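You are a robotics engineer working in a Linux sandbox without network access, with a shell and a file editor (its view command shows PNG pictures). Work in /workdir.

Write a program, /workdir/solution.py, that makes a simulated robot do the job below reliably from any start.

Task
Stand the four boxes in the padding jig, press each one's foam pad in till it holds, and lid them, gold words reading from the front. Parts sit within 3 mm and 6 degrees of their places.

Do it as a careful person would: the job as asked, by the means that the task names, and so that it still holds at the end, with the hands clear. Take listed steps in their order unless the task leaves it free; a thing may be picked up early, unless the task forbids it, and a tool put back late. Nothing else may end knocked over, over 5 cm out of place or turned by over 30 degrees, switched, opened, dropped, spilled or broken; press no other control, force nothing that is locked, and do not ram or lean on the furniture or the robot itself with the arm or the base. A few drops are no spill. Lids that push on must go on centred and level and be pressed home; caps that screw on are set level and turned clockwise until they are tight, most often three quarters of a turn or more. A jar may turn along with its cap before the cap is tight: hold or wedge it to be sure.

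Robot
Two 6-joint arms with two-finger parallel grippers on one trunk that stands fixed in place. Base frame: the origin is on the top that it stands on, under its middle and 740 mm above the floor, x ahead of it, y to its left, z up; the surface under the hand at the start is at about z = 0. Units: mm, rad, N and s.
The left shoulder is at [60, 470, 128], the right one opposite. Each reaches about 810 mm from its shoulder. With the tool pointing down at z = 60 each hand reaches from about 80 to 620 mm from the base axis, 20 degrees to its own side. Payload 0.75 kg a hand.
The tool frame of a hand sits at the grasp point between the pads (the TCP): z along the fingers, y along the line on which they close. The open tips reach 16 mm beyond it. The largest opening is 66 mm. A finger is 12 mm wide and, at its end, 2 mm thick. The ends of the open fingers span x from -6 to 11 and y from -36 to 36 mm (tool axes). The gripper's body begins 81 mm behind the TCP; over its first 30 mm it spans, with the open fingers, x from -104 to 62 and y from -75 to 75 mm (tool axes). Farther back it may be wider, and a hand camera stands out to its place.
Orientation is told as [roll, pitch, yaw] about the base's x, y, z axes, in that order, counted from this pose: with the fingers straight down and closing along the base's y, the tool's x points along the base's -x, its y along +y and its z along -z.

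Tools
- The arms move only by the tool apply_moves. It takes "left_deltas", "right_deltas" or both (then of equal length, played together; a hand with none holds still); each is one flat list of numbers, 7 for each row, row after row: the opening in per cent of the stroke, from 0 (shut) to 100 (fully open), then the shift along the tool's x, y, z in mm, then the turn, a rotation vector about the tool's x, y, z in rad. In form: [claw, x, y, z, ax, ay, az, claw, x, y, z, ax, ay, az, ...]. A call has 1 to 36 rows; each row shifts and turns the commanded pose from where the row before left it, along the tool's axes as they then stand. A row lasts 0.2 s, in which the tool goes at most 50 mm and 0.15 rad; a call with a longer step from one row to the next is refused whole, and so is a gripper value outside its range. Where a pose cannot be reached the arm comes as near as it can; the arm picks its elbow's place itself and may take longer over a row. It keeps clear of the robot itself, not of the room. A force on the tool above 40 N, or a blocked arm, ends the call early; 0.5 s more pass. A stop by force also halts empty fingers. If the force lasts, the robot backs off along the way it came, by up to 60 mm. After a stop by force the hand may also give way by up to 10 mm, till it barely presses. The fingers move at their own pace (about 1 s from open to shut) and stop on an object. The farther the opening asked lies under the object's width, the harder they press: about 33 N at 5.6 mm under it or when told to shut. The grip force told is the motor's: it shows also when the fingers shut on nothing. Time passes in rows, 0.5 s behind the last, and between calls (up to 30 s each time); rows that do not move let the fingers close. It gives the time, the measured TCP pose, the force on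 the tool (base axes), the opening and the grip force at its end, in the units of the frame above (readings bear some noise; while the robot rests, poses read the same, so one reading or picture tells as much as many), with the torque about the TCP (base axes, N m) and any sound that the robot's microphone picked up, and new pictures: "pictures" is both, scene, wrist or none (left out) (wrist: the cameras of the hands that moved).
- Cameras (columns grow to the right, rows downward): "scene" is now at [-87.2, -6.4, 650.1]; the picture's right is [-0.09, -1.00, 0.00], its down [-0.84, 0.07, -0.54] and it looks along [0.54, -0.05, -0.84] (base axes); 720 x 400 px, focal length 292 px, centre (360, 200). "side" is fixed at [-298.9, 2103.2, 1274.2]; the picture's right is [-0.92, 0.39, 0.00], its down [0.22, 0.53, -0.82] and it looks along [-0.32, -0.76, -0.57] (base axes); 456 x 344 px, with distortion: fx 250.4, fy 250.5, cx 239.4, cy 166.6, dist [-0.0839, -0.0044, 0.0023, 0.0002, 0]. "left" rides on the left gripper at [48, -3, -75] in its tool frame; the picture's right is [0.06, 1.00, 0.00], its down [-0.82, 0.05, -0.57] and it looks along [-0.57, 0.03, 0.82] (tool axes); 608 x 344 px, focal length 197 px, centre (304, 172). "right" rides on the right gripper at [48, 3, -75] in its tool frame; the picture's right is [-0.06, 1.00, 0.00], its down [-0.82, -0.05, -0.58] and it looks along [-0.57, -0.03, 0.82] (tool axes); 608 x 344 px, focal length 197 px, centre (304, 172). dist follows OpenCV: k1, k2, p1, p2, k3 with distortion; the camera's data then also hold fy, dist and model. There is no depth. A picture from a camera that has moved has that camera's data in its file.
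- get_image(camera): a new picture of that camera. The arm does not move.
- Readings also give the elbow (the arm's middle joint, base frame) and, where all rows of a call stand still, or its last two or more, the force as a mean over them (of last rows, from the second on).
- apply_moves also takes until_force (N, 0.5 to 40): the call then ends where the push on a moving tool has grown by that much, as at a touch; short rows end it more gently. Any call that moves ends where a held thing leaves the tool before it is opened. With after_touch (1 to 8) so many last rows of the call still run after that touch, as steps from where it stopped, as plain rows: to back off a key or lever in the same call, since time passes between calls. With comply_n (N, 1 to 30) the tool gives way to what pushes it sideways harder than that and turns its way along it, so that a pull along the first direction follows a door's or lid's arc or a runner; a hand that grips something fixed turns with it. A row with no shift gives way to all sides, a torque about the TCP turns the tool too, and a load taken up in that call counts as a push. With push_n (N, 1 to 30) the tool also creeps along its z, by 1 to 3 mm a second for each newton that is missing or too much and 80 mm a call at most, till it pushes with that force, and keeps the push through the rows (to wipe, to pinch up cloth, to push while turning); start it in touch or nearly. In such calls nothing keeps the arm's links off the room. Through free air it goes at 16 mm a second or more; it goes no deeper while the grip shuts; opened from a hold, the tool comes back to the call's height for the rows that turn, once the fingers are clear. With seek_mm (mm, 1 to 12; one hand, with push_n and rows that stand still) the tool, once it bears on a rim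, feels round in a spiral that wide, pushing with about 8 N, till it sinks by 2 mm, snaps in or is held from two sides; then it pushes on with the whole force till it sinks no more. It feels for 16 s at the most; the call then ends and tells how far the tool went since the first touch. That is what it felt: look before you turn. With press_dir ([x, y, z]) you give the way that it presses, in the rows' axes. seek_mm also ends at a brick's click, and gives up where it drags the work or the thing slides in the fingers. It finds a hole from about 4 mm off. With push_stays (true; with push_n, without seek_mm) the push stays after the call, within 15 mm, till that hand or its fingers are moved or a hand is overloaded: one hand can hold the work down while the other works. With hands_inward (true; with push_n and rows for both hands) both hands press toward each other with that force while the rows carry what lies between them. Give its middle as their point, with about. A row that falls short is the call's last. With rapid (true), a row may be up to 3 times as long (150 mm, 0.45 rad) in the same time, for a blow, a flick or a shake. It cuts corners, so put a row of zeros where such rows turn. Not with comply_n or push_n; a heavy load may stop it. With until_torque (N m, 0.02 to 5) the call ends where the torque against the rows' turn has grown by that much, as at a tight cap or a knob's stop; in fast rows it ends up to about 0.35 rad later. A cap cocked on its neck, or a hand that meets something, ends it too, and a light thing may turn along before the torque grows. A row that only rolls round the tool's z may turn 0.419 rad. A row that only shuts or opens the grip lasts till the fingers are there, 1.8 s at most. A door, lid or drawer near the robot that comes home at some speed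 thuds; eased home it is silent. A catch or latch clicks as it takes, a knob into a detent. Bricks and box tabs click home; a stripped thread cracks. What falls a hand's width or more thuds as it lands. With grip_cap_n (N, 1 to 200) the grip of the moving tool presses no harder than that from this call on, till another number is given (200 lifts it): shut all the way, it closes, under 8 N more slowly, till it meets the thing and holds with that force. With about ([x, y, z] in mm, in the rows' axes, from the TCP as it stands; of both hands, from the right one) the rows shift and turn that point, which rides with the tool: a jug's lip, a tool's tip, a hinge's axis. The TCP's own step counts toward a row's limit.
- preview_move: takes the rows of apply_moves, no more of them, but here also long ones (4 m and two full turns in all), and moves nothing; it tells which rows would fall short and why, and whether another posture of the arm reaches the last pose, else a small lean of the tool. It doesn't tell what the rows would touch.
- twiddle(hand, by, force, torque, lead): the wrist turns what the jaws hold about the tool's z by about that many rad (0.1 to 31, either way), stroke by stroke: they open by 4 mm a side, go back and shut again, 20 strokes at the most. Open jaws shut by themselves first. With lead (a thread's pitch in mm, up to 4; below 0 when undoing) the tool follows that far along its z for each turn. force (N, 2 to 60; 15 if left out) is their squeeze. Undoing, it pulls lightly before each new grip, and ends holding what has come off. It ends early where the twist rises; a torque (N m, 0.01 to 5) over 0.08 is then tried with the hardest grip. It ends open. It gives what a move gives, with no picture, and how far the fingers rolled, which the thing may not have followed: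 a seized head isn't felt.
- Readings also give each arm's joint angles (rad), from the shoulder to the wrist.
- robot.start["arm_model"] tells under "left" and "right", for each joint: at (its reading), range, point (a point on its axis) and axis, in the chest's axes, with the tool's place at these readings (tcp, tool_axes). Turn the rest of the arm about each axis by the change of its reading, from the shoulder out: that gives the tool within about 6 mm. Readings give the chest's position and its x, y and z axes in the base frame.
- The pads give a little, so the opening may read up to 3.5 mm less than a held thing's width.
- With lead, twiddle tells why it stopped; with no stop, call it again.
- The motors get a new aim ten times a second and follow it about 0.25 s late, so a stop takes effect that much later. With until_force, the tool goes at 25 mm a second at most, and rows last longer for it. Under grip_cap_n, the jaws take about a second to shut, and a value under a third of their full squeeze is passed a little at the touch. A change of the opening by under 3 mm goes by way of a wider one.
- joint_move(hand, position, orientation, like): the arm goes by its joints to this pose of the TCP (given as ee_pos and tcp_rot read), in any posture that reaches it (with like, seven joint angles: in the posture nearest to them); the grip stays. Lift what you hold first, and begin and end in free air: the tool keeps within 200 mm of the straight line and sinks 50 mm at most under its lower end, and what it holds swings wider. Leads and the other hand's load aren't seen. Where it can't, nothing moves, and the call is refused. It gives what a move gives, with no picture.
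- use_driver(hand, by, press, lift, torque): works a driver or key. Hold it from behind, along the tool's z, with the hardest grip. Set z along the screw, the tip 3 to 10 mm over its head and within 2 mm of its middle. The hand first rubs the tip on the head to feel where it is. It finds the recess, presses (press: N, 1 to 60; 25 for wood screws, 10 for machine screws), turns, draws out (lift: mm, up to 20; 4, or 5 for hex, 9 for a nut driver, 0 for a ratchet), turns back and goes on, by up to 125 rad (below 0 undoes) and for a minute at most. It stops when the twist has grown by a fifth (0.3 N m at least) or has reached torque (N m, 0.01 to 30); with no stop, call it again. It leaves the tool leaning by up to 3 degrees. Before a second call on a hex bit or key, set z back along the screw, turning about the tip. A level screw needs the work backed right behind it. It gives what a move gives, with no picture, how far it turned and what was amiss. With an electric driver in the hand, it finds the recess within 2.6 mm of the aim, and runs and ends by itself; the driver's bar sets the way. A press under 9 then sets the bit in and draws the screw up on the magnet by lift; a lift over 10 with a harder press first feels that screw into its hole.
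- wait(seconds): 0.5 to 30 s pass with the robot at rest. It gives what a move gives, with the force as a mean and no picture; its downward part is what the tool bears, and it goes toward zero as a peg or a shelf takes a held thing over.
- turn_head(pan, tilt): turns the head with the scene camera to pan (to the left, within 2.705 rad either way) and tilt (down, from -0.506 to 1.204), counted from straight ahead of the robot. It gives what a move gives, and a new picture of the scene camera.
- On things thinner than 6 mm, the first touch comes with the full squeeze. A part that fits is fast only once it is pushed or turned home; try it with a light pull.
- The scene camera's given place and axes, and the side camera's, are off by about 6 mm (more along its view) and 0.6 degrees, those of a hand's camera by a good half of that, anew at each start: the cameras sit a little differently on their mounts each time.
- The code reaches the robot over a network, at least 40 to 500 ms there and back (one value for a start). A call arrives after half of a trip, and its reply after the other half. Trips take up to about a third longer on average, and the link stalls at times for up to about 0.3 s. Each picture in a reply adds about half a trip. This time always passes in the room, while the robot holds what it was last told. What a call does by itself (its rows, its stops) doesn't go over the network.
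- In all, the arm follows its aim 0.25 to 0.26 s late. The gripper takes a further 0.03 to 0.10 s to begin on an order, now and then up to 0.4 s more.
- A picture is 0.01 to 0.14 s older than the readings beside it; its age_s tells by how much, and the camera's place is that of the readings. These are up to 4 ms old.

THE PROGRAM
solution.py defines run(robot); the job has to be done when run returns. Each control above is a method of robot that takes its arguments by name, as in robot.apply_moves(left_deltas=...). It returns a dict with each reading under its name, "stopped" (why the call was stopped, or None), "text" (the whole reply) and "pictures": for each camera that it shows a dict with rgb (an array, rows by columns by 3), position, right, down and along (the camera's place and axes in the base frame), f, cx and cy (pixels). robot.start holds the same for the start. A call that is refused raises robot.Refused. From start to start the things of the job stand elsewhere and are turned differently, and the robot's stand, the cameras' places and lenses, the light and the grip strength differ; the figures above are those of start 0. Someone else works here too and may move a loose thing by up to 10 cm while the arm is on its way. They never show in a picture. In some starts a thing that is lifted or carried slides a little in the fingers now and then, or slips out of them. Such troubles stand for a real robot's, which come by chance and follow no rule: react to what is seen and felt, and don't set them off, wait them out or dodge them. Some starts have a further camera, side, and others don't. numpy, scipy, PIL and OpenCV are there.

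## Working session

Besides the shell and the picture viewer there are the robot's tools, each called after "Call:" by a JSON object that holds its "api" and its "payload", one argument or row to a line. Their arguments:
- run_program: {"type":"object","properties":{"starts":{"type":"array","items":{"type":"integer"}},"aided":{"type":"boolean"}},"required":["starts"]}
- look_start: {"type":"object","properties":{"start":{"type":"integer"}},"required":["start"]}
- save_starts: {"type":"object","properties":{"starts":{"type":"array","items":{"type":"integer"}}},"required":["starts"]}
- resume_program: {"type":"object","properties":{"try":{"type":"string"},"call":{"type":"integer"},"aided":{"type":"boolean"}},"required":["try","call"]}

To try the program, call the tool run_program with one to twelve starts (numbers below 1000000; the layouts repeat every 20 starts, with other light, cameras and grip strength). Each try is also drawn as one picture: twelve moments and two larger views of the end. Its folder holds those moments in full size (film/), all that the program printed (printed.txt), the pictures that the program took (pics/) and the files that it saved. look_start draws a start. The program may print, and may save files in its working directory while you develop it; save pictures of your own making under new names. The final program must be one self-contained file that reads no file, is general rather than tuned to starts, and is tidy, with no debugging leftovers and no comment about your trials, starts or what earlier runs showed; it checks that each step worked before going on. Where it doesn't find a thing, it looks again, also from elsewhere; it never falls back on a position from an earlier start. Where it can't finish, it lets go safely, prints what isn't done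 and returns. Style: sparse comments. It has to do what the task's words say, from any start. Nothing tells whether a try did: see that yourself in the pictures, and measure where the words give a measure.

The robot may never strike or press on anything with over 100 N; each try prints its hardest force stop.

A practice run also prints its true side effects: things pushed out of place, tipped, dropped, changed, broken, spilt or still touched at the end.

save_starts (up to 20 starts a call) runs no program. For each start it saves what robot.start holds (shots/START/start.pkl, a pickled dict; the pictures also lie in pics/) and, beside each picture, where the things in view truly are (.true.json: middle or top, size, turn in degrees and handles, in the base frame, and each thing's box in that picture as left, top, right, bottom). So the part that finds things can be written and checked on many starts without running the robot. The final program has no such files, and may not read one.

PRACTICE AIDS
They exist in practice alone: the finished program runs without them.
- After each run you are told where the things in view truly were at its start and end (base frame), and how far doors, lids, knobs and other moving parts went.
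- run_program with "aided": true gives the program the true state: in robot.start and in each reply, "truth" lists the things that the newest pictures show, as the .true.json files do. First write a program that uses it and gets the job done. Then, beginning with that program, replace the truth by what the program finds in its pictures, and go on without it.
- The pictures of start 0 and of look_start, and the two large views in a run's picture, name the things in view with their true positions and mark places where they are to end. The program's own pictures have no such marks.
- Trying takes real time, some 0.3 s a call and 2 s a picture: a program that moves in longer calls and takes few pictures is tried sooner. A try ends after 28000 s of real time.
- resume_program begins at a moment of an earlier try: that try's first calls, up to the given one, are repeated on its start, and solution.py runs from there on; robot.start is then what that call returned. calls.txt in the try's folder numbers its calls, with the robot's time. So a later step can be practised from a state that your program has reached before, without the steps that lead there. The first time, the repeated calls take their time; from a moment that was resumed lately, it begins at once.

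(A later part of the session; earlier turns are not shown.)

```bash
cd /workdir && cat dev/p3_arm.py dev/p4_find.py
```

```text
# ---------------------------------------------------------------- kinematics

JOINTS = [0, 1, 3, 4, 5, 6]


class Chain:
    def __init__(self, model, chest):
        self.at, self.limits, self.points, self.axes = (
            np.array(model[key], float)[JOINTS] for key in ('at', 'range', 'point', 'axis'))
        self.axes = unit(self.axes)
        self.tool = frame(Rotation.from_matrix(np.array(model['tool_axes']).T).as_matrix(), model['tcp'])
        self.chest = chest

    def forward(self, q):
        T, axes, points = self.chest, [], []
        for axis, point, angle in zip(self.axes, self.points, q - self.at):
            axes.append(T[:3, :3] @ axis)
            points.append(carry(T, point))
            R = turn(axis * angle)
            T = T @ frame(R, point - R @ point)
        T = T @ self.tool
        return T, np.c_[np.cross(axes, T[:3, 3] - points), axes].T, np.array(points)

    def inverse(self, goal, q):
        """The joint angles near q for a pose, and the error that is left (mm)."""
        weights = np.r_[1, 1, 1, 200, 200, 200]
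        for _ in range(40):
            T, J, _ = self.forward(q)
            error, J = gap(T, goal) * weights, J * weights[:, None]
            if np.linalg.norm(error) < 0.02:
                break
            step = np.linalg.solve(J.T @ J + 9 * np.eye(6), J.T @ error)
            q = np.clip(q + step * min(1, 0.4 / abs(step).max()), *self.limits.T)
        return q, np.linalg.norm(error)


# ---------------------------------------------------------------- finding things

LINING_DEPTH = 12.0
BENCH = ((55, 600), (-530, 530))


def rests(style, kind):
    """The ways a part can lie: its tilt, and the yaw after which it looks the same."""
    flat = np.pi / 2 if style == 'ring' else np.pi
    ways = [(np.eye(3), flat)]
    if kind != 'pad':
        ways.append((turn(Y * np.pi), flat))
    ways.append((turn(Y * np.pi / 2), np.pi if kind == 'pad' else 2 * np.pi))
    if (style, kind) == ('earring', 'box'):
        ways.append((turn(X * np.pi / 2), 2 * np.pi))
    return ways


def lying(part, R, xy):
    return frame(R, (xy[0], xy[1], abs(R[2]) @ part.half))


def fill(view, points, origin, size, fine=3):
    image = np.zeros((size[1] * fine, size[0] * fine), np.uint8)
    uv = np.clip(((view.project(points) - origin) * fine - 0.5) * 8, -1e6, 1e6)
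    cv2.fillConvexPoly(image, cv2.convexHull(uv.astype(np.int32)), 255, cv2.LINE_8, 3)
    return image


def sketch(view, part, origin, size):
    """The part's silhouette in a window of the picture, and where in it its own colour shows."""
    whole = own = fill(view, part.corners(), origin, size)
    if part.mouth and carry(inv(part.pose), view.eye)[2] * part.mouth > part.half[2]:
        square = CORNERS[::2] * np.r_[part.half[:2] - WALL, 0]
        rim, lining = (fill(view, carry(part.pose, square + Z * part.mouth * (part.half[2] - depth)), origin, size)
                       for depth in (0, LINING_DEPTH))
        face = fill(view, part.corners()[CORNERS[:, 2] == part.mouth], origin, size)
        own = np.where(face, 150, whole).astype(np.uint8) & ~(rim & lining)
    return [cv2.resize(m, tuple(size), interpolation=cv2.INTER_AREA).astype(np.float32) / 255 for m in (whole, own)]


def window(image, origin, size):
    shift = np.float32([[1, 0, -origin[0]], [0, 1, -origin[1]]])
    return cv2.warpAffine(image, shift, tuple(size), flags=cv2.INTER_NEAREST)


def box_round(uv, margin):
    origin = np.floor(uv.min(0) - margin).astype(int)
    return origin, (np.ceil(uv.max(0) + margin).astype(int) - origin).tolist()


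def read_marks(view, part):
    """How well a lid's print, or a pad's slit or holes, fit for each way the part may be turned."""
    x, y = np.meshgrid(np.arange(-21, 21.1, 0.5), np.arange(-21, 21.1, 0.5))
    scores = []
    for quarter in range(0, 4, 1 if part.style == 'ring' else 2):
        pose = part.pose @ frame(turn(Z * quarter * np.pi / 2))
        uv = view.project(carry(pose, np.stack([x, y, 0 * x + part.half[2]], -1)))
        shown = view.open_at(uv.reshape(-1, 2), 0).reshape(x.shape)
        if part.kind == 'lid':
            seen = sample(view.gold, uv)
            mark = (np.hypot(x, y - 10.5) < 5.5) | ((abs(x) < 15) & (abs(y + 6.5) < 3.5))
        else:
            light = soften(sample(view.rgb, uv).mean(2))
            seen = 1 - light / cv2.morphologyEx(light + 1e-3, cv2.MORPH_CLOSE, np.ones((13, 13)))
            slit, holes = (abs(x) < 13) & (abs(y) < 1.6), np.hypot(abs(x) - 11, abs(y) - 18) < 2
            mark = slit if part.style == 'ring' else holes
        fits = (shown & mark).sum() > 0.4 * mark.sum()
        scores.append((np.corrcoef(seen[shown] + 1e-9 * x[shown], mark[shown])[0, 1] if fits else 0, pose))
    return max(scores, key=lambda s: s[0])


def soften(image):
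    return cv2.GaussianBlur(image, (0, 0), 0.7)


def likeness(view, part, shown, usable):
    """How much of its colour in the picture the part explains, and how much it should."""
    origin, size = box_round(view.project(part.corners()), 4)
    whole, own = sketch(view, part, origin, size)
    own = soften(own)
    seen, usable = window(shown, origin, size), window(usable, origin, size)
    halo = cv2.dilate(whole, np.ones((5, 5))) * (1 - own) ** 2
    if own.sum() < 0.75 * whole.sum():
        own *= np.clip((usable * own * seen).sum() / ((usable * own ** 2).sum() + 1e-6), 0.7, 1.3)
    score = (usable * (own * (2 * seen - own) - 0.3 * halo * seen ** 2)).sum()
    if part.colour == RED:
        pixel = np.linalg.norm(part.p - view.eye) / view.f
        gold = (window(view.gold, origin, size) * cv2.erode(whole, np.ones((5, 5)))).sum() * pixel ** 2
        if (gold > 30) != (part.kind == 'lid' and part.R[2, 2] > 0.9):
            score *= 0.6
    return score, (usable * own ** 2).sum() + 1e-6


def best_part(view, shown, usable, blob, kinds, others):
    """The part that best explains a blob of colour, or None."""
    uv = np.argwhere(blob)[:, ::-1] + 0.5
    middle = view.on_plane(uv.mean(0), 15)
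    guesses = []
    for style, kind in kinds:
        part = Part(style, kind, np.eye(4))
        for tilt, period in rests(style, kind):
            tries = []
            for yaw in np.arange(0, period - 0.01, 10 * DEG):
                part.pose = lying(part, turn(Z * yaw) @ tilt, middle)
                origin, size = box_round(view.project(part.corners()), 3)
                whole, own = sketch(view, part, origin, size)
                own = soften(own)
                corner, span = box_round(uv, np.array(size) * 0.6)
                halo = cv2.dilate(whole, np.ones((5, 5))) * (1 - own) ** 2
                seen, use = window(shown, corner, span), window(usable, corner, span)
                score = (cv2.matchTemplate(seen * use, 2 * own - 0.3 * halo, cv2.TM_CCORR)
                         - cv2.matchTemplate(use, own ** 2, cv2.TM_CCORR))
                _, top, _, place = cv2.minMaxLoc(score)
                xy = view.on_plane(view.project(part.p) + corner + place - origin, part.p[2])
                tries.append((top, style, kind, lying(part, part.R, xy)))
            guesses += sorted(tries, key=lambda g: -g[0])[:3 if period > 4 else 1]
    best, top = None, max(g[0] for g in guesses)
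    for score, style, kind, pose in guesses:
        if score > max(0.6 * top, 0):
            part = Part(style, kind, pose)
            part.spread = np.array([6, 6, 0, 0, 0, 0.15])
            rough = likeness(view, part, shown, usable)
            fit_edges(view, others + [part], np.zeros(6), (3, 2), [part])
            score, area = likeness(view, part, shown, usable)
            if score < 0.9 * rough[0]:
                part.pose, (score, area) = pose, rough
            part.match = score / area
            part.score = score * (1 if part.R[2, 2] > 0.9 or kind == 'box' else 0.85)
            if best is None or part.score > best.score:
                best = part
    return best


def bench_mask(view):
    h, w = view.shape
    p = view.on_plane(np.stack(np.meshgrid(np.arange(w) + 0.5, np.arange(h) + 0.5), -1), 10)
    (x0, x1), (y0, y1) = BENCH
    return p, (p[..., 0] > x0) & (p[..., 0] < x1) & (p[..., 1] > y0) & (p[..., 1] < y1) & (view.blind == 0)


def blobs(mask):
    count, labels, stats, _ = cv2.connectedComponentsWithStats(mask.astype(np.uint8))
    return [labels == i for i in 1 + np.argsort(-stats[1:, cv2.CC_STAT_AREA])[:8]]


def find_jig(view):
    ground, bench = bench_mask(view)
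    wood = ((view.classes[..., WOOD] > 0.5) & bench).astype(np.uint8)
    for blob in blobs(cv2.morphologyEx(wood, cv2.MORPH_OPEN, np.ones((3, 3)))):
        centre, sides, angle = cv2.minAreaRect(ground[blob][:, :2].astype(np.float32))
        if 165 < min(sides) and max(sides) < 235:
            jig = Part('', 'jig', np.eye(4))
            jig.pose = lying(jig, turn(Z * (wrap(angle * DEG, np.pi / 2) - np.pi / 2)), centre)
            jig.spread = np.array([10, 10, 0, 0, 0, 0.1])
            fit_edges(view, [jig], np.zeros(6), (5, 3, 2))
            if jig.found > 0.5:
                return jig
    return None


class Leaflet:
    """The sheet that leans behind the jig: a wedge, with x from its foot backward."""
    HALF_WIDTH, HEIGHT, DEPTH, LEAN = 210, 265, 195, 0.5

    def __init__(self, pose):
        self.pose = pose

    def corners(self):
        return carry(self.pose, [(x, s * (self.HALF_WIDTH + 8), z) for s in (-1, 1) for x, z in
                                 ((-3, 0), (self.HEIGHT * self.LEAN, self.HEIGHT + 15), (self.DEPTH, 0))])

    def distance(self, points):
        x, y, z = carry(inv(self.pose), points).T
        return np.max([(z * self.LEAN - x) * 0.9, abs(y) - self.HALF_WIDTH, z - self.HEIGHT, x - self.DEPTH], 0)


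def find_leaflet(view):
    """Looks for the pale sheet's outline."""
    light = soften(view.rgb.min(2))
    w, h, lean = Leaflet.HALF_WIDTH, Leaflet.HEIGHT, Leaflet.LEAN
    up = unit(np.array([lean, 0, 1]))
    rim = [(Y * y, up) for y in np.linspace(15 - w, w - 15, 16)]
    rim += [(np.array([z * lean, s * w, z]), -s * Y) for s in (-1, 1) for z in np.linspace(10, h - 10, 12)]
    points, inward = np.array(rim).transpose(1, 0, 2)
    places = np.stack(np.meshgrid(np.arange(380, 600, 4.0), np.arange(-300, 300, 5.0), [0]), -1).reshape(-1, 1, 3)
    best = 0.4, None
    for yaw in np.arange(-20, 20.1, 2) * DEG:
        R = turn(Z * yaw)
        inner, outer = (sample(light, view.project(places + (points + s * inward) @ R.T)) for s in (5, -7))
        score = np.clip((inner - outer) / 25, -1, 1).mean(1)
        if score.max() > best[0]:
            best = score.max(), Leaflet(frame(R, places[score.argmax(), 0]))
    return best[1]


def find_parts(view, known, leaflet):
    """The boxes, lids and pads that lie on the bench in a view, besides the known ones."""
    ground, bench = bench_mask(view)
    h, w = view.shape
    r, g, b = cv2.split(view.rgb)
    red = ramp((r - g) / (r + g + 10), 0.03, 0.42) * ramp((g - b) / (abs(r - g) + 1), 0.8, 0.3)
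    red = np.maximum(red, np.minimum(cv2.morphologyEx(red, cv2.MORPH_CLOSE, np.ones((7, 7))), 3 * view.gold))
    usable = (view.blind == 0).astype(np.float32)
    if leaflet:
        bench &= fill(view, leaflet.corners(), (0, 0), (w, h), 1) == 0
    for part in known:
        if part.kind != 'jig':
            usable *= 1 - sketch(view, part, (0, 0), (w, h))[0]
    found = []
    for shown, names in ((red, ('box', 'lid')), (view.classes[..., DARK], ('pad',))):
        kinds = [key for key in SIZES if key[1] in names]
        shown = soften(shown)
        left = (shown > 0.2) & bench
        while True:
            left &= cv2.erode(usable, np.ones((3, 3))) > 0.7
            blob = next(iter(blobs(left)), None)
            if blob is None or blob.sum() < 60:
                break
            part = None
            if np.ptp(ground[blob], axis=0).max() < 280:
                part = best_part(view, shown, usable, blob, kinds, known + found)
            before = left.sum()
            if part and part.match > 0.55 and (part.colour == RED or part.found > 0.6):
                found.append(part)
                usable *= 1 - sketch(view, part, (0, 0), (w, h))[0]
                left &= usable > 0.7
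            if left.sum() == before:
                left[blob] = False
    return found
```

```bash
cd /workdir && cat dev/p5_hand.py dev/p6_bench.py
```

```text
# ---------------------------------------------------------------- hands

STROKE = 66.0
TIP = 16.0
# Joint travel that ends each approach, so that friction always holds the arm back the same way.
RUN_UP = np.array([30, 45, 40, 30, -30, 45]) / 1000
BACKLASH = np.array([4, 15, 12, 0, 7, 0]) / 1000
ERROR_WEIGHTS = np.array([0.008, 0.01, 0.01, 0.025, 0.025, 0.04, 6, 6, 2.5]) ** 2
# A finger's outline: x, the distance outward from its pad, z.
FINGER = np.array([(-1.5, -0.3, 16.5), (10, -0.3, 16.5), (10, 2.2, 16.5), (17.3, 17.8, -25), (26, 22.5, -44.5),
                   (23, 23.5, -57), (-3, -0.3, 8), (-19.3, 4, -40), (-26, 5.5, -58)])
# The rail, the camera, the bracket opposite to it, the fingers' roots and the wrist.
BODY = np.vstack([list(product(*ranges)) for ranges in (
    ((-35, 0, 35), range(-75, 76, 25), (-81, -112)), ((48, 63), (-14, 14), (-73, -100)),
    ((-60, -85, -106), (-26, 0, 26), (-98, -148)), ((-27, 27), (-58, -35, 35, 58), (-55,)),
    ((-35, 35), (-35, 35), (-160, -220)))])


class Trouble(Exception):
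    """A step didn't go as planned."""


def finger_points(opening, back=(0, 4, 8, 14, 22, 32, 45, 60)):
    return np.array([(x, s * (opening / 2 + y), TIP - b) for s in (-1, 1) for b in back
                     for y in (0, 2 + 0.43 * min(b, 50)) for x in np.linspace(-3 - 0.3 * b, 11 + 0.2 * b, 4)])


HAND = np.vstack([BODY, finger_points(STROKE)])


def downward(yaw, tilt=0.0):
    """Fingers down; a positive tilt lowers the camera's side."""
    return turn(Z * yaw) @ DOWN @ turn(-Y * tilt)


class Hand:
    """An arm. Poses are true ones, in the bench's frame, but for `read` and `command`."""

    def __init__(self, robot, side):
        self.robot, self.side = robot, side
        start = robot.start
        self.chain = Chain(start['arm_model'][side], frame(np.array(start['chest axes']).T, start['chest position']))
        self.shoulder = carry(self.chain.chest, self.chain.points[1])
        self.camera = None
        self.error = np.zeros(9)
        self.lag = np.array([0, 3, 6, -3, 2, -2]) / 1000
        self.visited, self.visits = np.zeros(3), 0
        self.opening = STROKE
        self.load, self.grip, self.seen_from = None, np.eye(4), None
        self.parked = self.synced = False
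        self.heard = ''
        self.note(start)
        self.command = self.read

    def note(self, reply):
        side = self.side
        R = Rotation.from_euler('xyz', reply[side + '_tcp_rot']).as_matrix()
        self.read = frame(R @ DOWN, reply[side + '_ee_pos'])
        self.q = np.array(reply[side + '_joint angles'])[JOINTS]
        self.width = reply[side + '_gripper_width']
        self.picture = (reply.get('pictures') or {}).get(side)
        self.heard += reply.get('heard') or ''
        self.reply = reply
        if self.load:
            self.load.pose = self.pose @ self.grip

    def sensitivity(self, q):
        return np.c_[self.chain.forward(q)[1], np.eye(6, 3)]

    @property
    def pose(self):
        return nudged(self.read, self.sensitivity(self.q) @ self.error)

    def learn(self, pose):
        """Explains a seen pose of the tool by the least change of joint offsets."""
        H = self.sensitivity(self.q)
        miss = gap(self.read, pose) - H @ self.error
        self.error += ERROR_WEIGHTS * (H.T @ np.linalg.solve((H * ERROR_WEIGHTS) @ H.T, miss))
        self.seen_from = pose

    def solve(self, goal):
        q = np.array([0, 0.1, 1.3, 0, 1.6, 0])
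        wrist = goal[:3, 3] - 200 * goal[:3, 2] - self.shoulder
        q[0] = np.arctan2(wrist[1], wrist[0]) * self.chain.axes[0, 2]
        T, J, _ = self.chain.forward(q)
        twist = T[:3, :3].T @ goal[:3, :3]
        q[5] = np.arctan2(twist[1, 0] - twist[0, 1], twist[0, 0] + twist[1, 1]) * (J[3:, 5] @ T[:3, 2])
        return self.chain.inverse(goal, q)

    def ease(self, goal):
        """How comfortably the arm reaches a pose; below 0 it doesn't."""
        order = self.order_for(goal)
        q, error = self.solve(order)
        slack = np.minimum(q - self.chain.limits[:, 0], self.chain.limits[:, 1] - q) - 0.17
        room = min(self.own_room(order), self.own_room(self.chain.forward(q - RUN_UP)[0]))
        return -1 if error > 0.5 else min(slack.min(), q[2] - 0.36, q[4] - 0.3, (room - 2) / 60)

    def own_room(self, order):
        """How far a commanded pose keeps from the mast and from the arm's own foot."""
        points = carry(order, HAND)
        foot = np.interp(points[:, 2], (70, 96, 205, 230), (124, 106, 106, 0))
        return min((np.linalg.norm(points[:, :2] - self.shoulder[:2], axis=1) - foot).min(),
                   np.linalg.norm(points[:, :2], axis=1).min() - 35)

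    def order_for(self, goal):
        return nudged(goal, -self.sensitivity(self.solve(goal)[0]) @ (self.error + np.r_[self.lag, 0, 0, 0]))

    def route(self, a, b):
        """Poses on a straight line, the tool turning the way that its joints allow."""
        qa, qb = self.solve(a)[0], self.solve(b)[0]
        middle = self.chain.forward((qa + qb) / 2)[0]
        span = max(np.linalg.norm(gap(a, b)[:3]) / 40, 2 * np.linalg.norm(gap(a, middle)[3:]) / 0.13)
        count = int(span + 2.5)
        pace = np.minimum(np.minimum(np.arange(count) + 1, count - np.arange(count)), 2)
        poses = []
        for t in np.cumsum(pace)[:-1] / pace.sum():
            R = self.chain.forward(qa + t * (qb - qa))[0][:3, :3]
            poses.append(frame(R, a[:3, 3] + t * (b[:3, 3] - a[:3, 3])))
        return poses + [b]

    def play(self, orders, **options):
        """Moves through commanded poses. Tells whether the arm went all the way."""
        rows = []
        for order in orders:
            step = gap(self.command, order)
            count = int(max(np.linalg.norm(step[:3]) / 48, np.linalg.norm(step[3:]) / 0.145)) + 1
            for _ in range(count):
                new = nudged(self.command, step / count)
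                d = inv(self.command) @ new
                rows.append(([100 * self.opening / STROKE, *d[:3, 3], *turn_of(d[:3, :3])], new))
                self.command = new
        self.parked = False
        pictures = options.pop('pictures', 'none')
        for i in range(0, len(rows), 36):
            deltas = [float(v) for row, _ in rows[i:i + 36] for v in row]
            last = i + 36 >= len(rows)
            self.note(self.robot.apply_moves(**{self.side + '_deltas': deltas}, **options,
                                             pictures=pictures if last else 'none'))
            short = any('out of reach' in key for key in self.reply)
            if short or self.reply['stopped'] or 'push_n' in options:
                self.command = self.read
                self.synced = False
            if self.load and ('left the tool' in (self.reply['stopped'] or '') or not self.holds()):
                raise Trouble(f'the {self.let_go()} slipped out of the fingers')
            if short or self.reply['stopped']:
                return False
        return True

    def holds(self):
        return abs(self.width + 1 - abs(self.grip[1, :3]) @ self.load.size) < 4

    def let_go(self):
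        part, self.load = self.load, None
        part.held, part.slack = False, 2.0
        return part

    def shift(self, d, rows=1, **options):
        return self.play([shifted(self.command, np.multiply(d, (i + 1) / rows)) for i in range(rows)], **options)

    def lift(self, height, **options):
        """Goes straight up, after taking up the play of the joints that turn back."""
        J = self.chain.forward(self.q)[1]
        travel = np.linalg.solve(J, np.r_[0, 0, height, 0, 0, 0])
        start = nudged(self.command, J @ (-np.sign(RUN_UP) * BACKLASH * (travel * np.sign(RUN_UP) < -0.005)))
        return self.play([shifted(start, Z * height * t) for t in (0, 0.2, 0.55, 1)], **options)

    def jump(self, order):
        """Goes to a commanded pose by the joints, which also makes the command known again."""
        like = np.insert(self.solve(order)[0], 2, 0)
        angles = Rotation.from_matrix(order[:3, :3] @ DOWN).as_euler('xyz')
        self.note(self.robot.joint_move(hand=self.side, position=order[:3, 3].tolist(),
                                        orientation=angles.tolist(), like=like.tolist()))
        self.command, self.synced = order, True

    def approach(self, goal, via=(), **options):
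        """Comes down on a pose, and learns how far the joints trail."""
        if not self.synced:
            self.jump(self.command)
        order = self.order_for(goal)
        above = self.chain.forward(self.solve(order)[0] - RUN_UP)[0]
        above = nudged(order, gap(self.chain.forward(self.solve(order)[0])[0], above))
        orders, at = [], self.command
        for stop in [self.order_for(pose) for pose in via] + [above]:
            orders += self.route(at, stop)
            at = stop
        orders += [nudged(above, gap(above, order) * t) for t in (0, 0.25, 0.5, 0.75, 1, 1)]
        if not self.play(orders, **options):
            raise Trouble(f'the {self.side} arm was held up')
        lag = np.linalg.solve(self.chain.forward(self.q)[1], gap(order, self.read))
        self.visits = self.visits + 1 if np.linalg.norm(goal[:3, 3] - self.visited) < 45 else 1
        self.visited = goal[:3, 3]
        self.lag += max(0.9 / self.visits, 0.3) * (np.clip(lag, -0.04, 0.04) - self.lag)

    def set_opening(self, opening, force=200, **options):
        self.opening = float(np.clip(opening, 0, STROKE))
        self.play([self.command], grip_cap_n=force, **options)

    def fresh_picture(self):
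        if self.picture is None:
            self.play([self.command], pictures='wrist')
        return self.picture

    def calibrate(self):
        """Finds the camera's place on the hand from the edges of the open fingers."""
        view = View(self.fresh_picture())
        view.classes[..., DARK] = ramp(view.rgb.max(2), 105, 70) * (1 - view.classes[..., :DARK].sum(2))
        given, best = view.pose, 0.6
        for guess in np.vstack([np.zeros(3), 4 * np.eye(3), -4 * np.eye(3)]):
            fingers = Fingers(self.read, STROKE)
            view.pose = shifted(given, guess)
            fit_edges(view, [fingers], np.array([3, 3, 3, 0.006, 0.006, 0.006]), (12, 8, 5, 3, 2))
            if fingers.found > best:
                best, self.camera = fingers.found, inv(self.read) @ view.pose
            if best > 0.88:
                break
        return best > 0.8

    def view(self):
        view = View(self.fresh_picture())
        pose = self.pose
        view.pose = pose @ self.camera
        h, w = view.shape
        for s in (-1, 1):
            uv = view.project(carry(pose, (FINGER + Y * self.width / 2) * (1, s, 1)))
            base = np.vstack([uv[[4, -1]], (w * (0.5 + s), uv[4, 1]), (w * (0.5 + s), 2 * h)])
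            for outline in (uv, base):
                cv2.fillConvexPoly(view.blind, cv2.convexHull(outline.round().astype(np.int32)), 1)
        view.blind = cv2.dilate(view.blind, np.ones((7, 7)))
        return view


# ---------------------------------------------------------------- the bench

HEAD_POSES = [(0, 1.05), (0.3, 1.15), (-0.3, 1.15), (0, 0.9)]
PARK = np.array([230, 450, 260])
ON_BENCH = np.array([1, 1, 0, 0, 0, 0.017])
IN_HAND = np.array([0, 0.3, 0, 0.003, 0, 0.004])
SLIDING = np.array([1, 0, 1, 0, 0.04, 0])
SLIDES = [(0, 0, 0), (0, 0, 0), (0, 3, 0), (0, 6, 0), (3.5, 2, 0), (-3.5, 2, 0), (0, 2, 12), (0, 2, -12),
          (7, 2, 0), (-7, 2, 0), (0, 2, 24), (0, 2, -24)]


def squared(grip):
    """The nearest pose in which a part lies flat between the fingers."""
    across = grip[:3, np.argmax(abs(grip[1, :3]))]
    return frame(turn(np.cross(across * np.sign(across[1]), Y)) @ grip[:3, :3], grip[:3, 3] * (1, 0, 1))


class Bench:
    """What is known of the things, and the moves that keep clear of them."""

    def __init__(self, robot):
        self.robot = robot
        self.hands = [Hand(robot, side) for side in ('left', 'right')]
        self.jig = self.leaflet = None
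        self.loose, self.filled = [], {}

    @property
    def placed(self):
        return list(self.filled.values())

    @property
    def things(self):
        return ([self.jig] if self.jig else []) + self.loose + self.placed

    def clearance(self, points, but=()):
        gaps = [part.distance(points).min() for part in self.things if part not in but and not part.held]
        return min(gaps + [self.headroom(points)])

    def headroom(self, points):
        return self.leaflet.distance(points).min() if self.leaflet else np.inf

    def raised(self, hand, pose, toward):
        """The pose, lifted clear of what stands on the way to another."""
        hanging = CORNERS * hand.load.half if hand.load else np.zeros((0, 3))
        points = np.vstack([finger_points(hand.opening), BODY, carry(hand.grip, hanging)])
        way = np.linspace(pose[:3, 3], toward[:3, 3], 12) * (1, 1, 0)
        tops = [part.corners()[:, 2].max() for part in self.things if not part.held and part.distance(way).min() < 100]
        return shifted(pose, Z * max(0, max(tops + [20]) + 26 - carry(pose, points)[:, 2].min()))

    def travel(self, hand, goal, **options):
        """Takes the hand to a pose: up, across and down."""
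        self.make_way(hand)
        start, via = hand.pose, []
        if np.linalg.norm(gap(start, goal) * (1, 1, 0, 60, 60, 60)) > 15:
            a, b = self.raised(hand, start, goal), self.raised(hand, goal, start)
            ways = [[a, b]]
            for y, x in product((0, 100), (280, 220)):
                middle = (x, (a[1, 3] + b[1, 3]) / 2 + y * np.sign(hand.shoulder[1]), max(a[2, 3], b[2, 3], 110))
                ways.append([a, frame(a[:3, :3], middle), frame(b[:3, :3], middle), b])
            best = -np.inf
            for way in ways:
                room = min(min(self.headroom(carry(T, BODY)), hand.own_room(T))
                           for u, v in zip(way, way[1:]) for T in hand.route(u, v))
                if room > best + 3:
                    best, via = room, way
                if best > 15:
                    break
            via = via[:-1] if b[2, 3] - goal[2, 3] < 12 else via
        hand.approach(goal, via, **options)

    def make_way(self, hand):
        for other in self.hands:
            if other is not hand and not other.parked and self.jig:
                self.park(other)

    def park(self, hand, **options):
        goal = frame(DOWN, PARK * (1, np.sign(hand.shoulder[1]), 1))
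        up = self.raised(hand, hand.pose, goal)
        back = frame(up[:3, :3], (np.clip(up[0, 3], 200, 300), goal[1, 3] * 0.6, max(up[2, 3], 170)))
        hand.approach(goal, [up, back], **options)
        hand.parked = True

    def wanted(self):
        done = [(part.style, part.kind) for part in self.placed]
        return {key: 2 - done.count(key) for key in SIZES if key[0]}

    def survey(self):
        """Finds the loose parts with the head's camera, from more than one angle if need be."""
        for hand in self.hands:
            if not hand.parked:
                self.park(hand)
        best = -np.inf
        for pan, tilt in HEAD_POSES:
            view = View(self.robot.turn_head(pan=pan, tilt=tilt)['pictures']['scene'])
            if self.jig:
                self.jig.spread = np.zeros(6)
                fit_edges(view, [self.jig], np.array([4, 4, 4, 0.004, 0.004, 0.004]), (4, 2.5, 2))
            self.jig = self.jig or find_jig(view)
            self.leaflet = self.leaflet or find_leaflet(view)
            if self.jig is None:
                continue
            parts = find_parts(view, [self.jig] + self.placed, self.leaflet)
            keys = [(part.style, part.kind) for part in parts]
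            wrong = sum(abs(keys.count(key) - count) for key, count in self.wanted().items())
            if -wrong > best:
                best, self.loose = -wrong, parts
            if wrong == 0 and self.leaflet:
                break
        if self.jig is None:
            raise Trouble('the jig was not found')

    def get_bearings(self, hand):
        """Looks down on the jig from well above, where even a large error of the arm shows."""
        side = np.sign(hand.shoulder[1])
        hand.opening = STROKE
        for dx, dy, z in ((-80, 100, 160), (-60, 130, 130), (-90, 60, 200)):
            hand.seen_from, hand.error = None, np.zeros(9)
            place = np.array([self.jig.p[0] + dx, side * max(side * self.jig.p[1] + dy, 20), z])
            self.travel(hand, frame(DOWN, place), pictures='wrist')
            if self.look(hand) and self.jig.found > 0.6:
                return
        raise Trouble(f'the {hand.side} camera does not see the jig')

    def follow_load(self, hand, view, parts):
        """Finds how the load lies in the fingers now: it may have slid or swung."""
        part, tool = hand.load, view.pose @ inv(hand.camera)
        part.basis, part.spread = tool[:3, :3], IN_HAND + part.slack * SLIDING
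        start, best = tool @ squared(hand.grip), (0.5, None)
        for i, (x, z, pitch) in enumerate(SLIDES):
            part.pose = start if i == 0 else tool @ frame(turn(Y * pitch * DEG), (x, 0, z)) @ inv(tool) @ start
            fit_edges(view, parts, np.zeros(6), (5, 3, 2, 2), [part])
            if part.found > best[0] + 0.06 * (i > 0):
                best = part.found, inv(tool) @ part.pose
            if best[0] > (0.92 if part.slack > 1 else part.known - 0.08) or (i > 5 and best[0] > 0.7):
                break
            part.spread = IN_HAND + 3 * SLIDING
        part.found = best[0] if best[1] is not None else 0
        if part.found:
            hand.grip, part.slack, part.known = best[1], 1.0, best[0]
        part.pose = tool @ hand.grip

    def look(self, hand):
        """Fits the hand's pose, its load and the things near it to the hand's picture."""
        view = hand.view()
        pose = hand.pose
        moved = 400 if hand.seen_from is None else np.linalg.norm(gap(hand.seen_from, pose) * (1, 1, 1, 99, 99, 99))
        parts = [part for part in self.things if np.linalg.norm(part.p - pose[:3, 3]) < 200 + pose[2, 3]
                 or part is self.jig]
        standing = [part for part in parts if not part.held]
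        before = [part.pose for part in standing]
        for part in self.things:
            part.shown = part.found = 0.0
            part.basis, part.spread = np.eye(3), part.slack * ON_BENCH * (part is not self.jig)
        if moved > 60:
            aim_view(view, parts, 40 if hand.seen_from is None else 24)
        spread = np.clip(moved / 40, 1, 8) * np.array([1, 1, 1, 0.006, 0.006, 0.006])
        fit_edges(view, parts, spread, (10, 6, 4, 2.5, 2) if moved > 60 else (5, 3, 2, 2), standing)
        sure = sum(part.shown * part.found for part in standing if part.found > 0.4) > 25
        if hand.load:
            self.follow_load(hand, view, parts)
        if sure:
            hand.learn(view.pose @ inv(hand.camera))
        if hand.load:
            hand.load.pose = hand.pose @ hand.grip
        for part, old in zip(standing, before):
            if not sure or part.found < 0.6 or part.shown < 25:
                part.pose = old
            elif part.shown > 50:
                part.slack = 0.4
        return view if sure else None
```

```bash
cd /workdir && cat dev/p7_plan.py
```

```text
# ---------------------------------------------------------------- planning

GRIP_DEPTH = {('ring', 'box'): 17, ('earring', 'box'): 13, ('ring', 'pad'): 7, ('earring', 'pad'): 6,
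              ('ring', 'lid'): 13, ('earring', 'lid'): 10}
WIDEST_GRIP = 57
TILTS = (15, -15, 28, -28)


class Move:
    """A part's way from where it lies to a goal; grasp is the tool's pose in the part's frame."""

    def __init__(self, hand, part, grasp, opening, goal, score):
        self.hand, self.part, self.grasp, self.opening = hand, part, grasp, opening
        self.goal, self.score = goal, score


def closing_axes(part):
    return [(s * axis, width) for axis, width in zip(part.R.T, part.size) for s in (1, -1)
            if width < WIDEST_GRIP and abs(axis[2]) < 0.6]


def heading(axis):
    """The tool's yaw that closes the fingers along an axis."""
    return np.arctan2(axis[1], axis[0]) - np.pi / 2


def levelled(R):
    """The nearest way to lie flat, turned square to the bench."""
    k = np.argmax(abs(R[2]))
    down, ahead = np.eye(3)[k] * np.sign(R[2, k]), np.eye(3)[k - 1]
    return np.array([ahead, np.cross(down, ahead), down])


def variants(part, pose):
    """The poses that are as good as the given one."""
    count = 1 if part.kind == 'lid' else 4 if (part.style, part.kind) == ('ring', 'box') else 2
    return [pose @ frame(turn(Z * 2 * np.pi * i / count)) for i in range(count)]


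class Planner(Bench):
    def grasps(self, part, tilts=(0,)):
        """For each side and tilt the freest grasp from above: its score, the grasp and the opening."""
        k = np.argmax(abs(part.R[2]))
        top = part.p[2] + part.half[k] / abs(part.R[2, k])
        deepest = GRIP_DEPTH[part.style, part.kind] if part.upright else min(14, part.size[k] - 6)
        found = []
        for (axis, width), tilt in product(closing_axes(part), tilts):
            R, ahead = downward(heading(axis), tilt * DEG), downward(heading(axis))[:, 0]
            reach = abs(ahead @ part.R) @ part.half - 12
            width += abs(axis[2]) * part.size[k]
            best = -np.inf, None, None
            for along, depth, (play, side) in product(
                    (0, 0.5, -0.5, 1, -1), {deepest: 0, min(deepest, 8): 0},
                    ((7, 0), (5, 2), (5, -2), (5, 3.3), (5, -3.3), (3, 0), (2, 0))):
                opening = min(STROKE, width + 2 * play)
                tip = np.r_[part.p[:2], top - depth] + ahead * (along * reach + 2 - 0.15 * tilt)
                T = frame(R, tip) @ frame(p=(-4, side, -TIP))
                cost = 1.5 * abs(along) + 0.1 * (deepest - depth) + 0.03 * abs(tilt)
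                if 4 - cost > best[0]:
                    score = min(self.clearance(carry(T, finger_points(opening))), 4) - cost
                    best = max(best, (score, inv(part.pose) @ T, opening), key=lambda option: option[0])
            found.append(best)
        return found

    def comfort(self, hand, pose, part, lift=62):
        """Below 0 where the hand can't work at a pose; up to 2 where it has room to spare."""
        body = carry(pose, BODY)
        room = min(self.clearance(body, [part]), body[:, 2].min() - 8) - 4
        if room < 0 or np.linalg.norm(pose[:2, 3] - 200 * pose[:2, 2] - hand.shoulder[:2]) > 590:
            return -1
        ease = min(hand.ease(pose), hand.ease(shifted(pose, Z * lift)))
        return -1 if ease < 0 else min(ease / 0.25, 1) + min(room / 20, 1)

    def moves(self, part, goals, hands=None, grasps=None):
        """The ways to take a part from above and to put it at one of the goals, the best first."""
        if grasps is None:
            return self.moves(part, goals, hands, self.grasps(part)) or self.moves(
                part, goals, hands, self.grasps(part, TILTS))
        found = []
        for (score, grasp, opening), hand in product(grasps, hands or self.hands):
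            start = 0 if part.held else self.comfort(hand, part.pose @ grasp, part)
            if start < 0 or score < -1.5:
                continue
            for goal in goals:
                end = goal @ inv(squared(inv(grasp)))
                there = self.comfort(hand, end, part, 95 - end[2, 3]) if end[2, 2] < -0.75 else -1
                if there >= 0:
                    outward = unit(goal[:2, 3] - self.jig.p[:2]) @ end[:2, 0]
                    found.append(Move(hand, part, grasp, opening, goal, score + start + there + 0.5 * outward))
        return sorted(found, key=lambda move: -move.score)

    def spots(self, part, hands, near):
        """Free places on the bench that the hands reach, the best first."""
        grid = np.array([(x, y, 5.0) for x in range(110, 420, 10) for y in range(-330, 331, 10)])
        room = np.min([other.distance(grid) for other in self.things if other is not part], 0)
        merit = np.minimum(room, 85) - 0.04 * np.linalg.norm(grid - near, axis=1) - 0.25 * abs(grid[:, 0] - 230).clip(60)
        for hand in hands:
            reach = np.linalg.norm(grid[:, :2] - hand.shoulder[:2], axis=1)
            merit -= 0.3 * abs(reach - 380).clip(110) + 1e3 * ((reach > 560) | (reach < 200))
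        for _ in range(10):
            best = merit.argmax()
            if merit[best] > -500:
                yield grid[best]
            merit[np.linalg.norm(grid - grid[best], axis=1) < 35] = -np.inf

    def fits(self, part, pose, tool):
        """Whether a part and the open fingers round it have room at a pose."""
        points = np.vstack([carry(pose, part.edges[::4, :3]), carry(tool, finger_points(STROKE))])
        return self.clearance(points, [part]) > 7

    def in_reach(self, hand, part):
        for tilts in ((0,), TILTS):
            grasps = [(score, grasp, opening) for score, grasp, opening in self.grasps(part, tilts)
                      if score > -1.5 and self.comfort(hand, part.pose @ grasp, part) >= 0]
            if grasps:
                return grasps
        return []

    def shunts(self, part, hands, near, away=False):
        """Moves of the first hand that put a part on a free place which all the hands reach."""
        grasps = [(0, inv(hands[0].grip), STROKE)] if part.held else self.in_reach(hands[0], part)
        level = levelled(part.R)
        for spot, yaw in product(self.spots(part, hands, near), (0, 2, 1, 3, 0.5, 2.5, 1.5, 3.5)) if grasps else ():
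            pose = lying(part, turn(Z * yaw * np.pi / 2) @ level, spot)
            if not away or abs(spot[1]) > 160:
                moves = self.moves(part, [pose], hands[:1], grasps)
                yield from [move for move in moves if self.fits(part, pose, pose @ move.grasp)][:1]

    def relay(self, part, goals):
        """A move after which the part can go on, or else one that makes room for that."""
        start = part.pose
        far, near = sorted(self.hands, key=lambda hand: -np.linalg.norm(goals[0][:3, 3] - hand.shoulder))
        for hands in ([near], [far, near]) if part.upright else ([near], [far]):
            for move in self.shunts(part, hands, part.p):
                part.pose = move.goal
                goes_on = self.moves(part, goals, [near]) if part.upright else self.turn_over(part)
                part.pose = start
                if goes_on:
                    return move
        for other in sorted(self.loose, key=lambda other: np.linalg.norm(other.p - (150, 0, 0))):
            for hand in self.hands if other is not part and abs(other.p[1]) < 160 else ():
                for move in self.shunts(other, [hand], other.p, away=True):
                    return move
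        raise Trouble(f'found no way to move the {part}')

    def turning_grasps(self, part):
        """Grasps for a quarter turn toward upright: grasp, opening, the turn's axis and how far to turn."""
        up = part.R[:, 2]
        if abs(up[2]) < 0.5 and abs(np.cross(up, Z) @ part.R) @ part.size > WIDEST_GRIP:
            for score, grasp, opening in self.grasps(part):
                if abs(grasp[2, 1]) > 0.9 and score > 0:
                    yield grasp, opening, unit(np.cross(up, Z)), 50 * DEG
            return
        for (first, last), (axis, width), rise, back in product(
                ((-30, 60), (-30, 52), (-30, 45), (45, -30)), closing_axes(part), (0, 0.55), (10, 15)):
            about = -axis * np.sign(last - first)
            if abs(up[2]) > 0.5 or np.cross(about, up)[2] > 0.8:
                R, rising = downward(heading(axis), first * DEG), np.cross(Z, about)
                length, height = (abs(d @ part.R) @ part.half for d in (rising, Z))
                T = frame(R, part.p + rising * rise * length - back * R[:, 2] - 3 * R[:, 0])
                opening = min(STROKE, width + 16)
                fingers = carry(T, finger_points(opening))
                balance = np.arctan2(length, height * (1.3 if abs(up[2]) > 0.5 and part.mouth else 1))
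                if (abs(last - first) * DEG > balance + 0.15 and fingers[:, 2].min() > 3
                        and self.clearance(fingers) > 3):
                    yield inv(part.pose) @ T, opening, about, abs(last - first) * DEG

    def turn_over(self, part):
        """A move that sets a part down past its balance, and the pose that it then settles in."""
        best = None
        for grasp, opening, about, angle in self.turning_grasps(part):
            for hand in self.hands:
                start = self.comfort(hand, part.pose @ grasp, part)
                for spot, yaw in product(list(self.spots(part, [hand], part.p))[:4], range(8)) if start >= 0 else ():
                    swing = turn(Z * yaw * np.pi / 4)
                    goal = lying(part, swing @ turn(about * angle) @ part.R, spot)
                    rest = swing @ turn(about * np.pi / 2) @ part.R
                    corners = CORNERS * part.half
                    edge = corners[np.argsort(carry(goal, corners)[:, 2])[:2]].mean(0)
                    rest = lying(part, rest, carry(goal, edge) - rest @ edge)
                    tool = goal @ grasp
                    if carry(tool, finger_points(STROKE))[:, 2].min() > 3 and self.fits(part, rest, tool):
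                        there = self.comfort(hand, tool, part)
                        score = start + there - 0.1 * min(yaw, 8 - yaw)
                        if there >= 0 and (best is None or score > best[0].score):
                            best = Move(hand, part, grasp, opening, goal, score), rest
                        if best and best[0].score > 3.2:
                            return best
        return best
```

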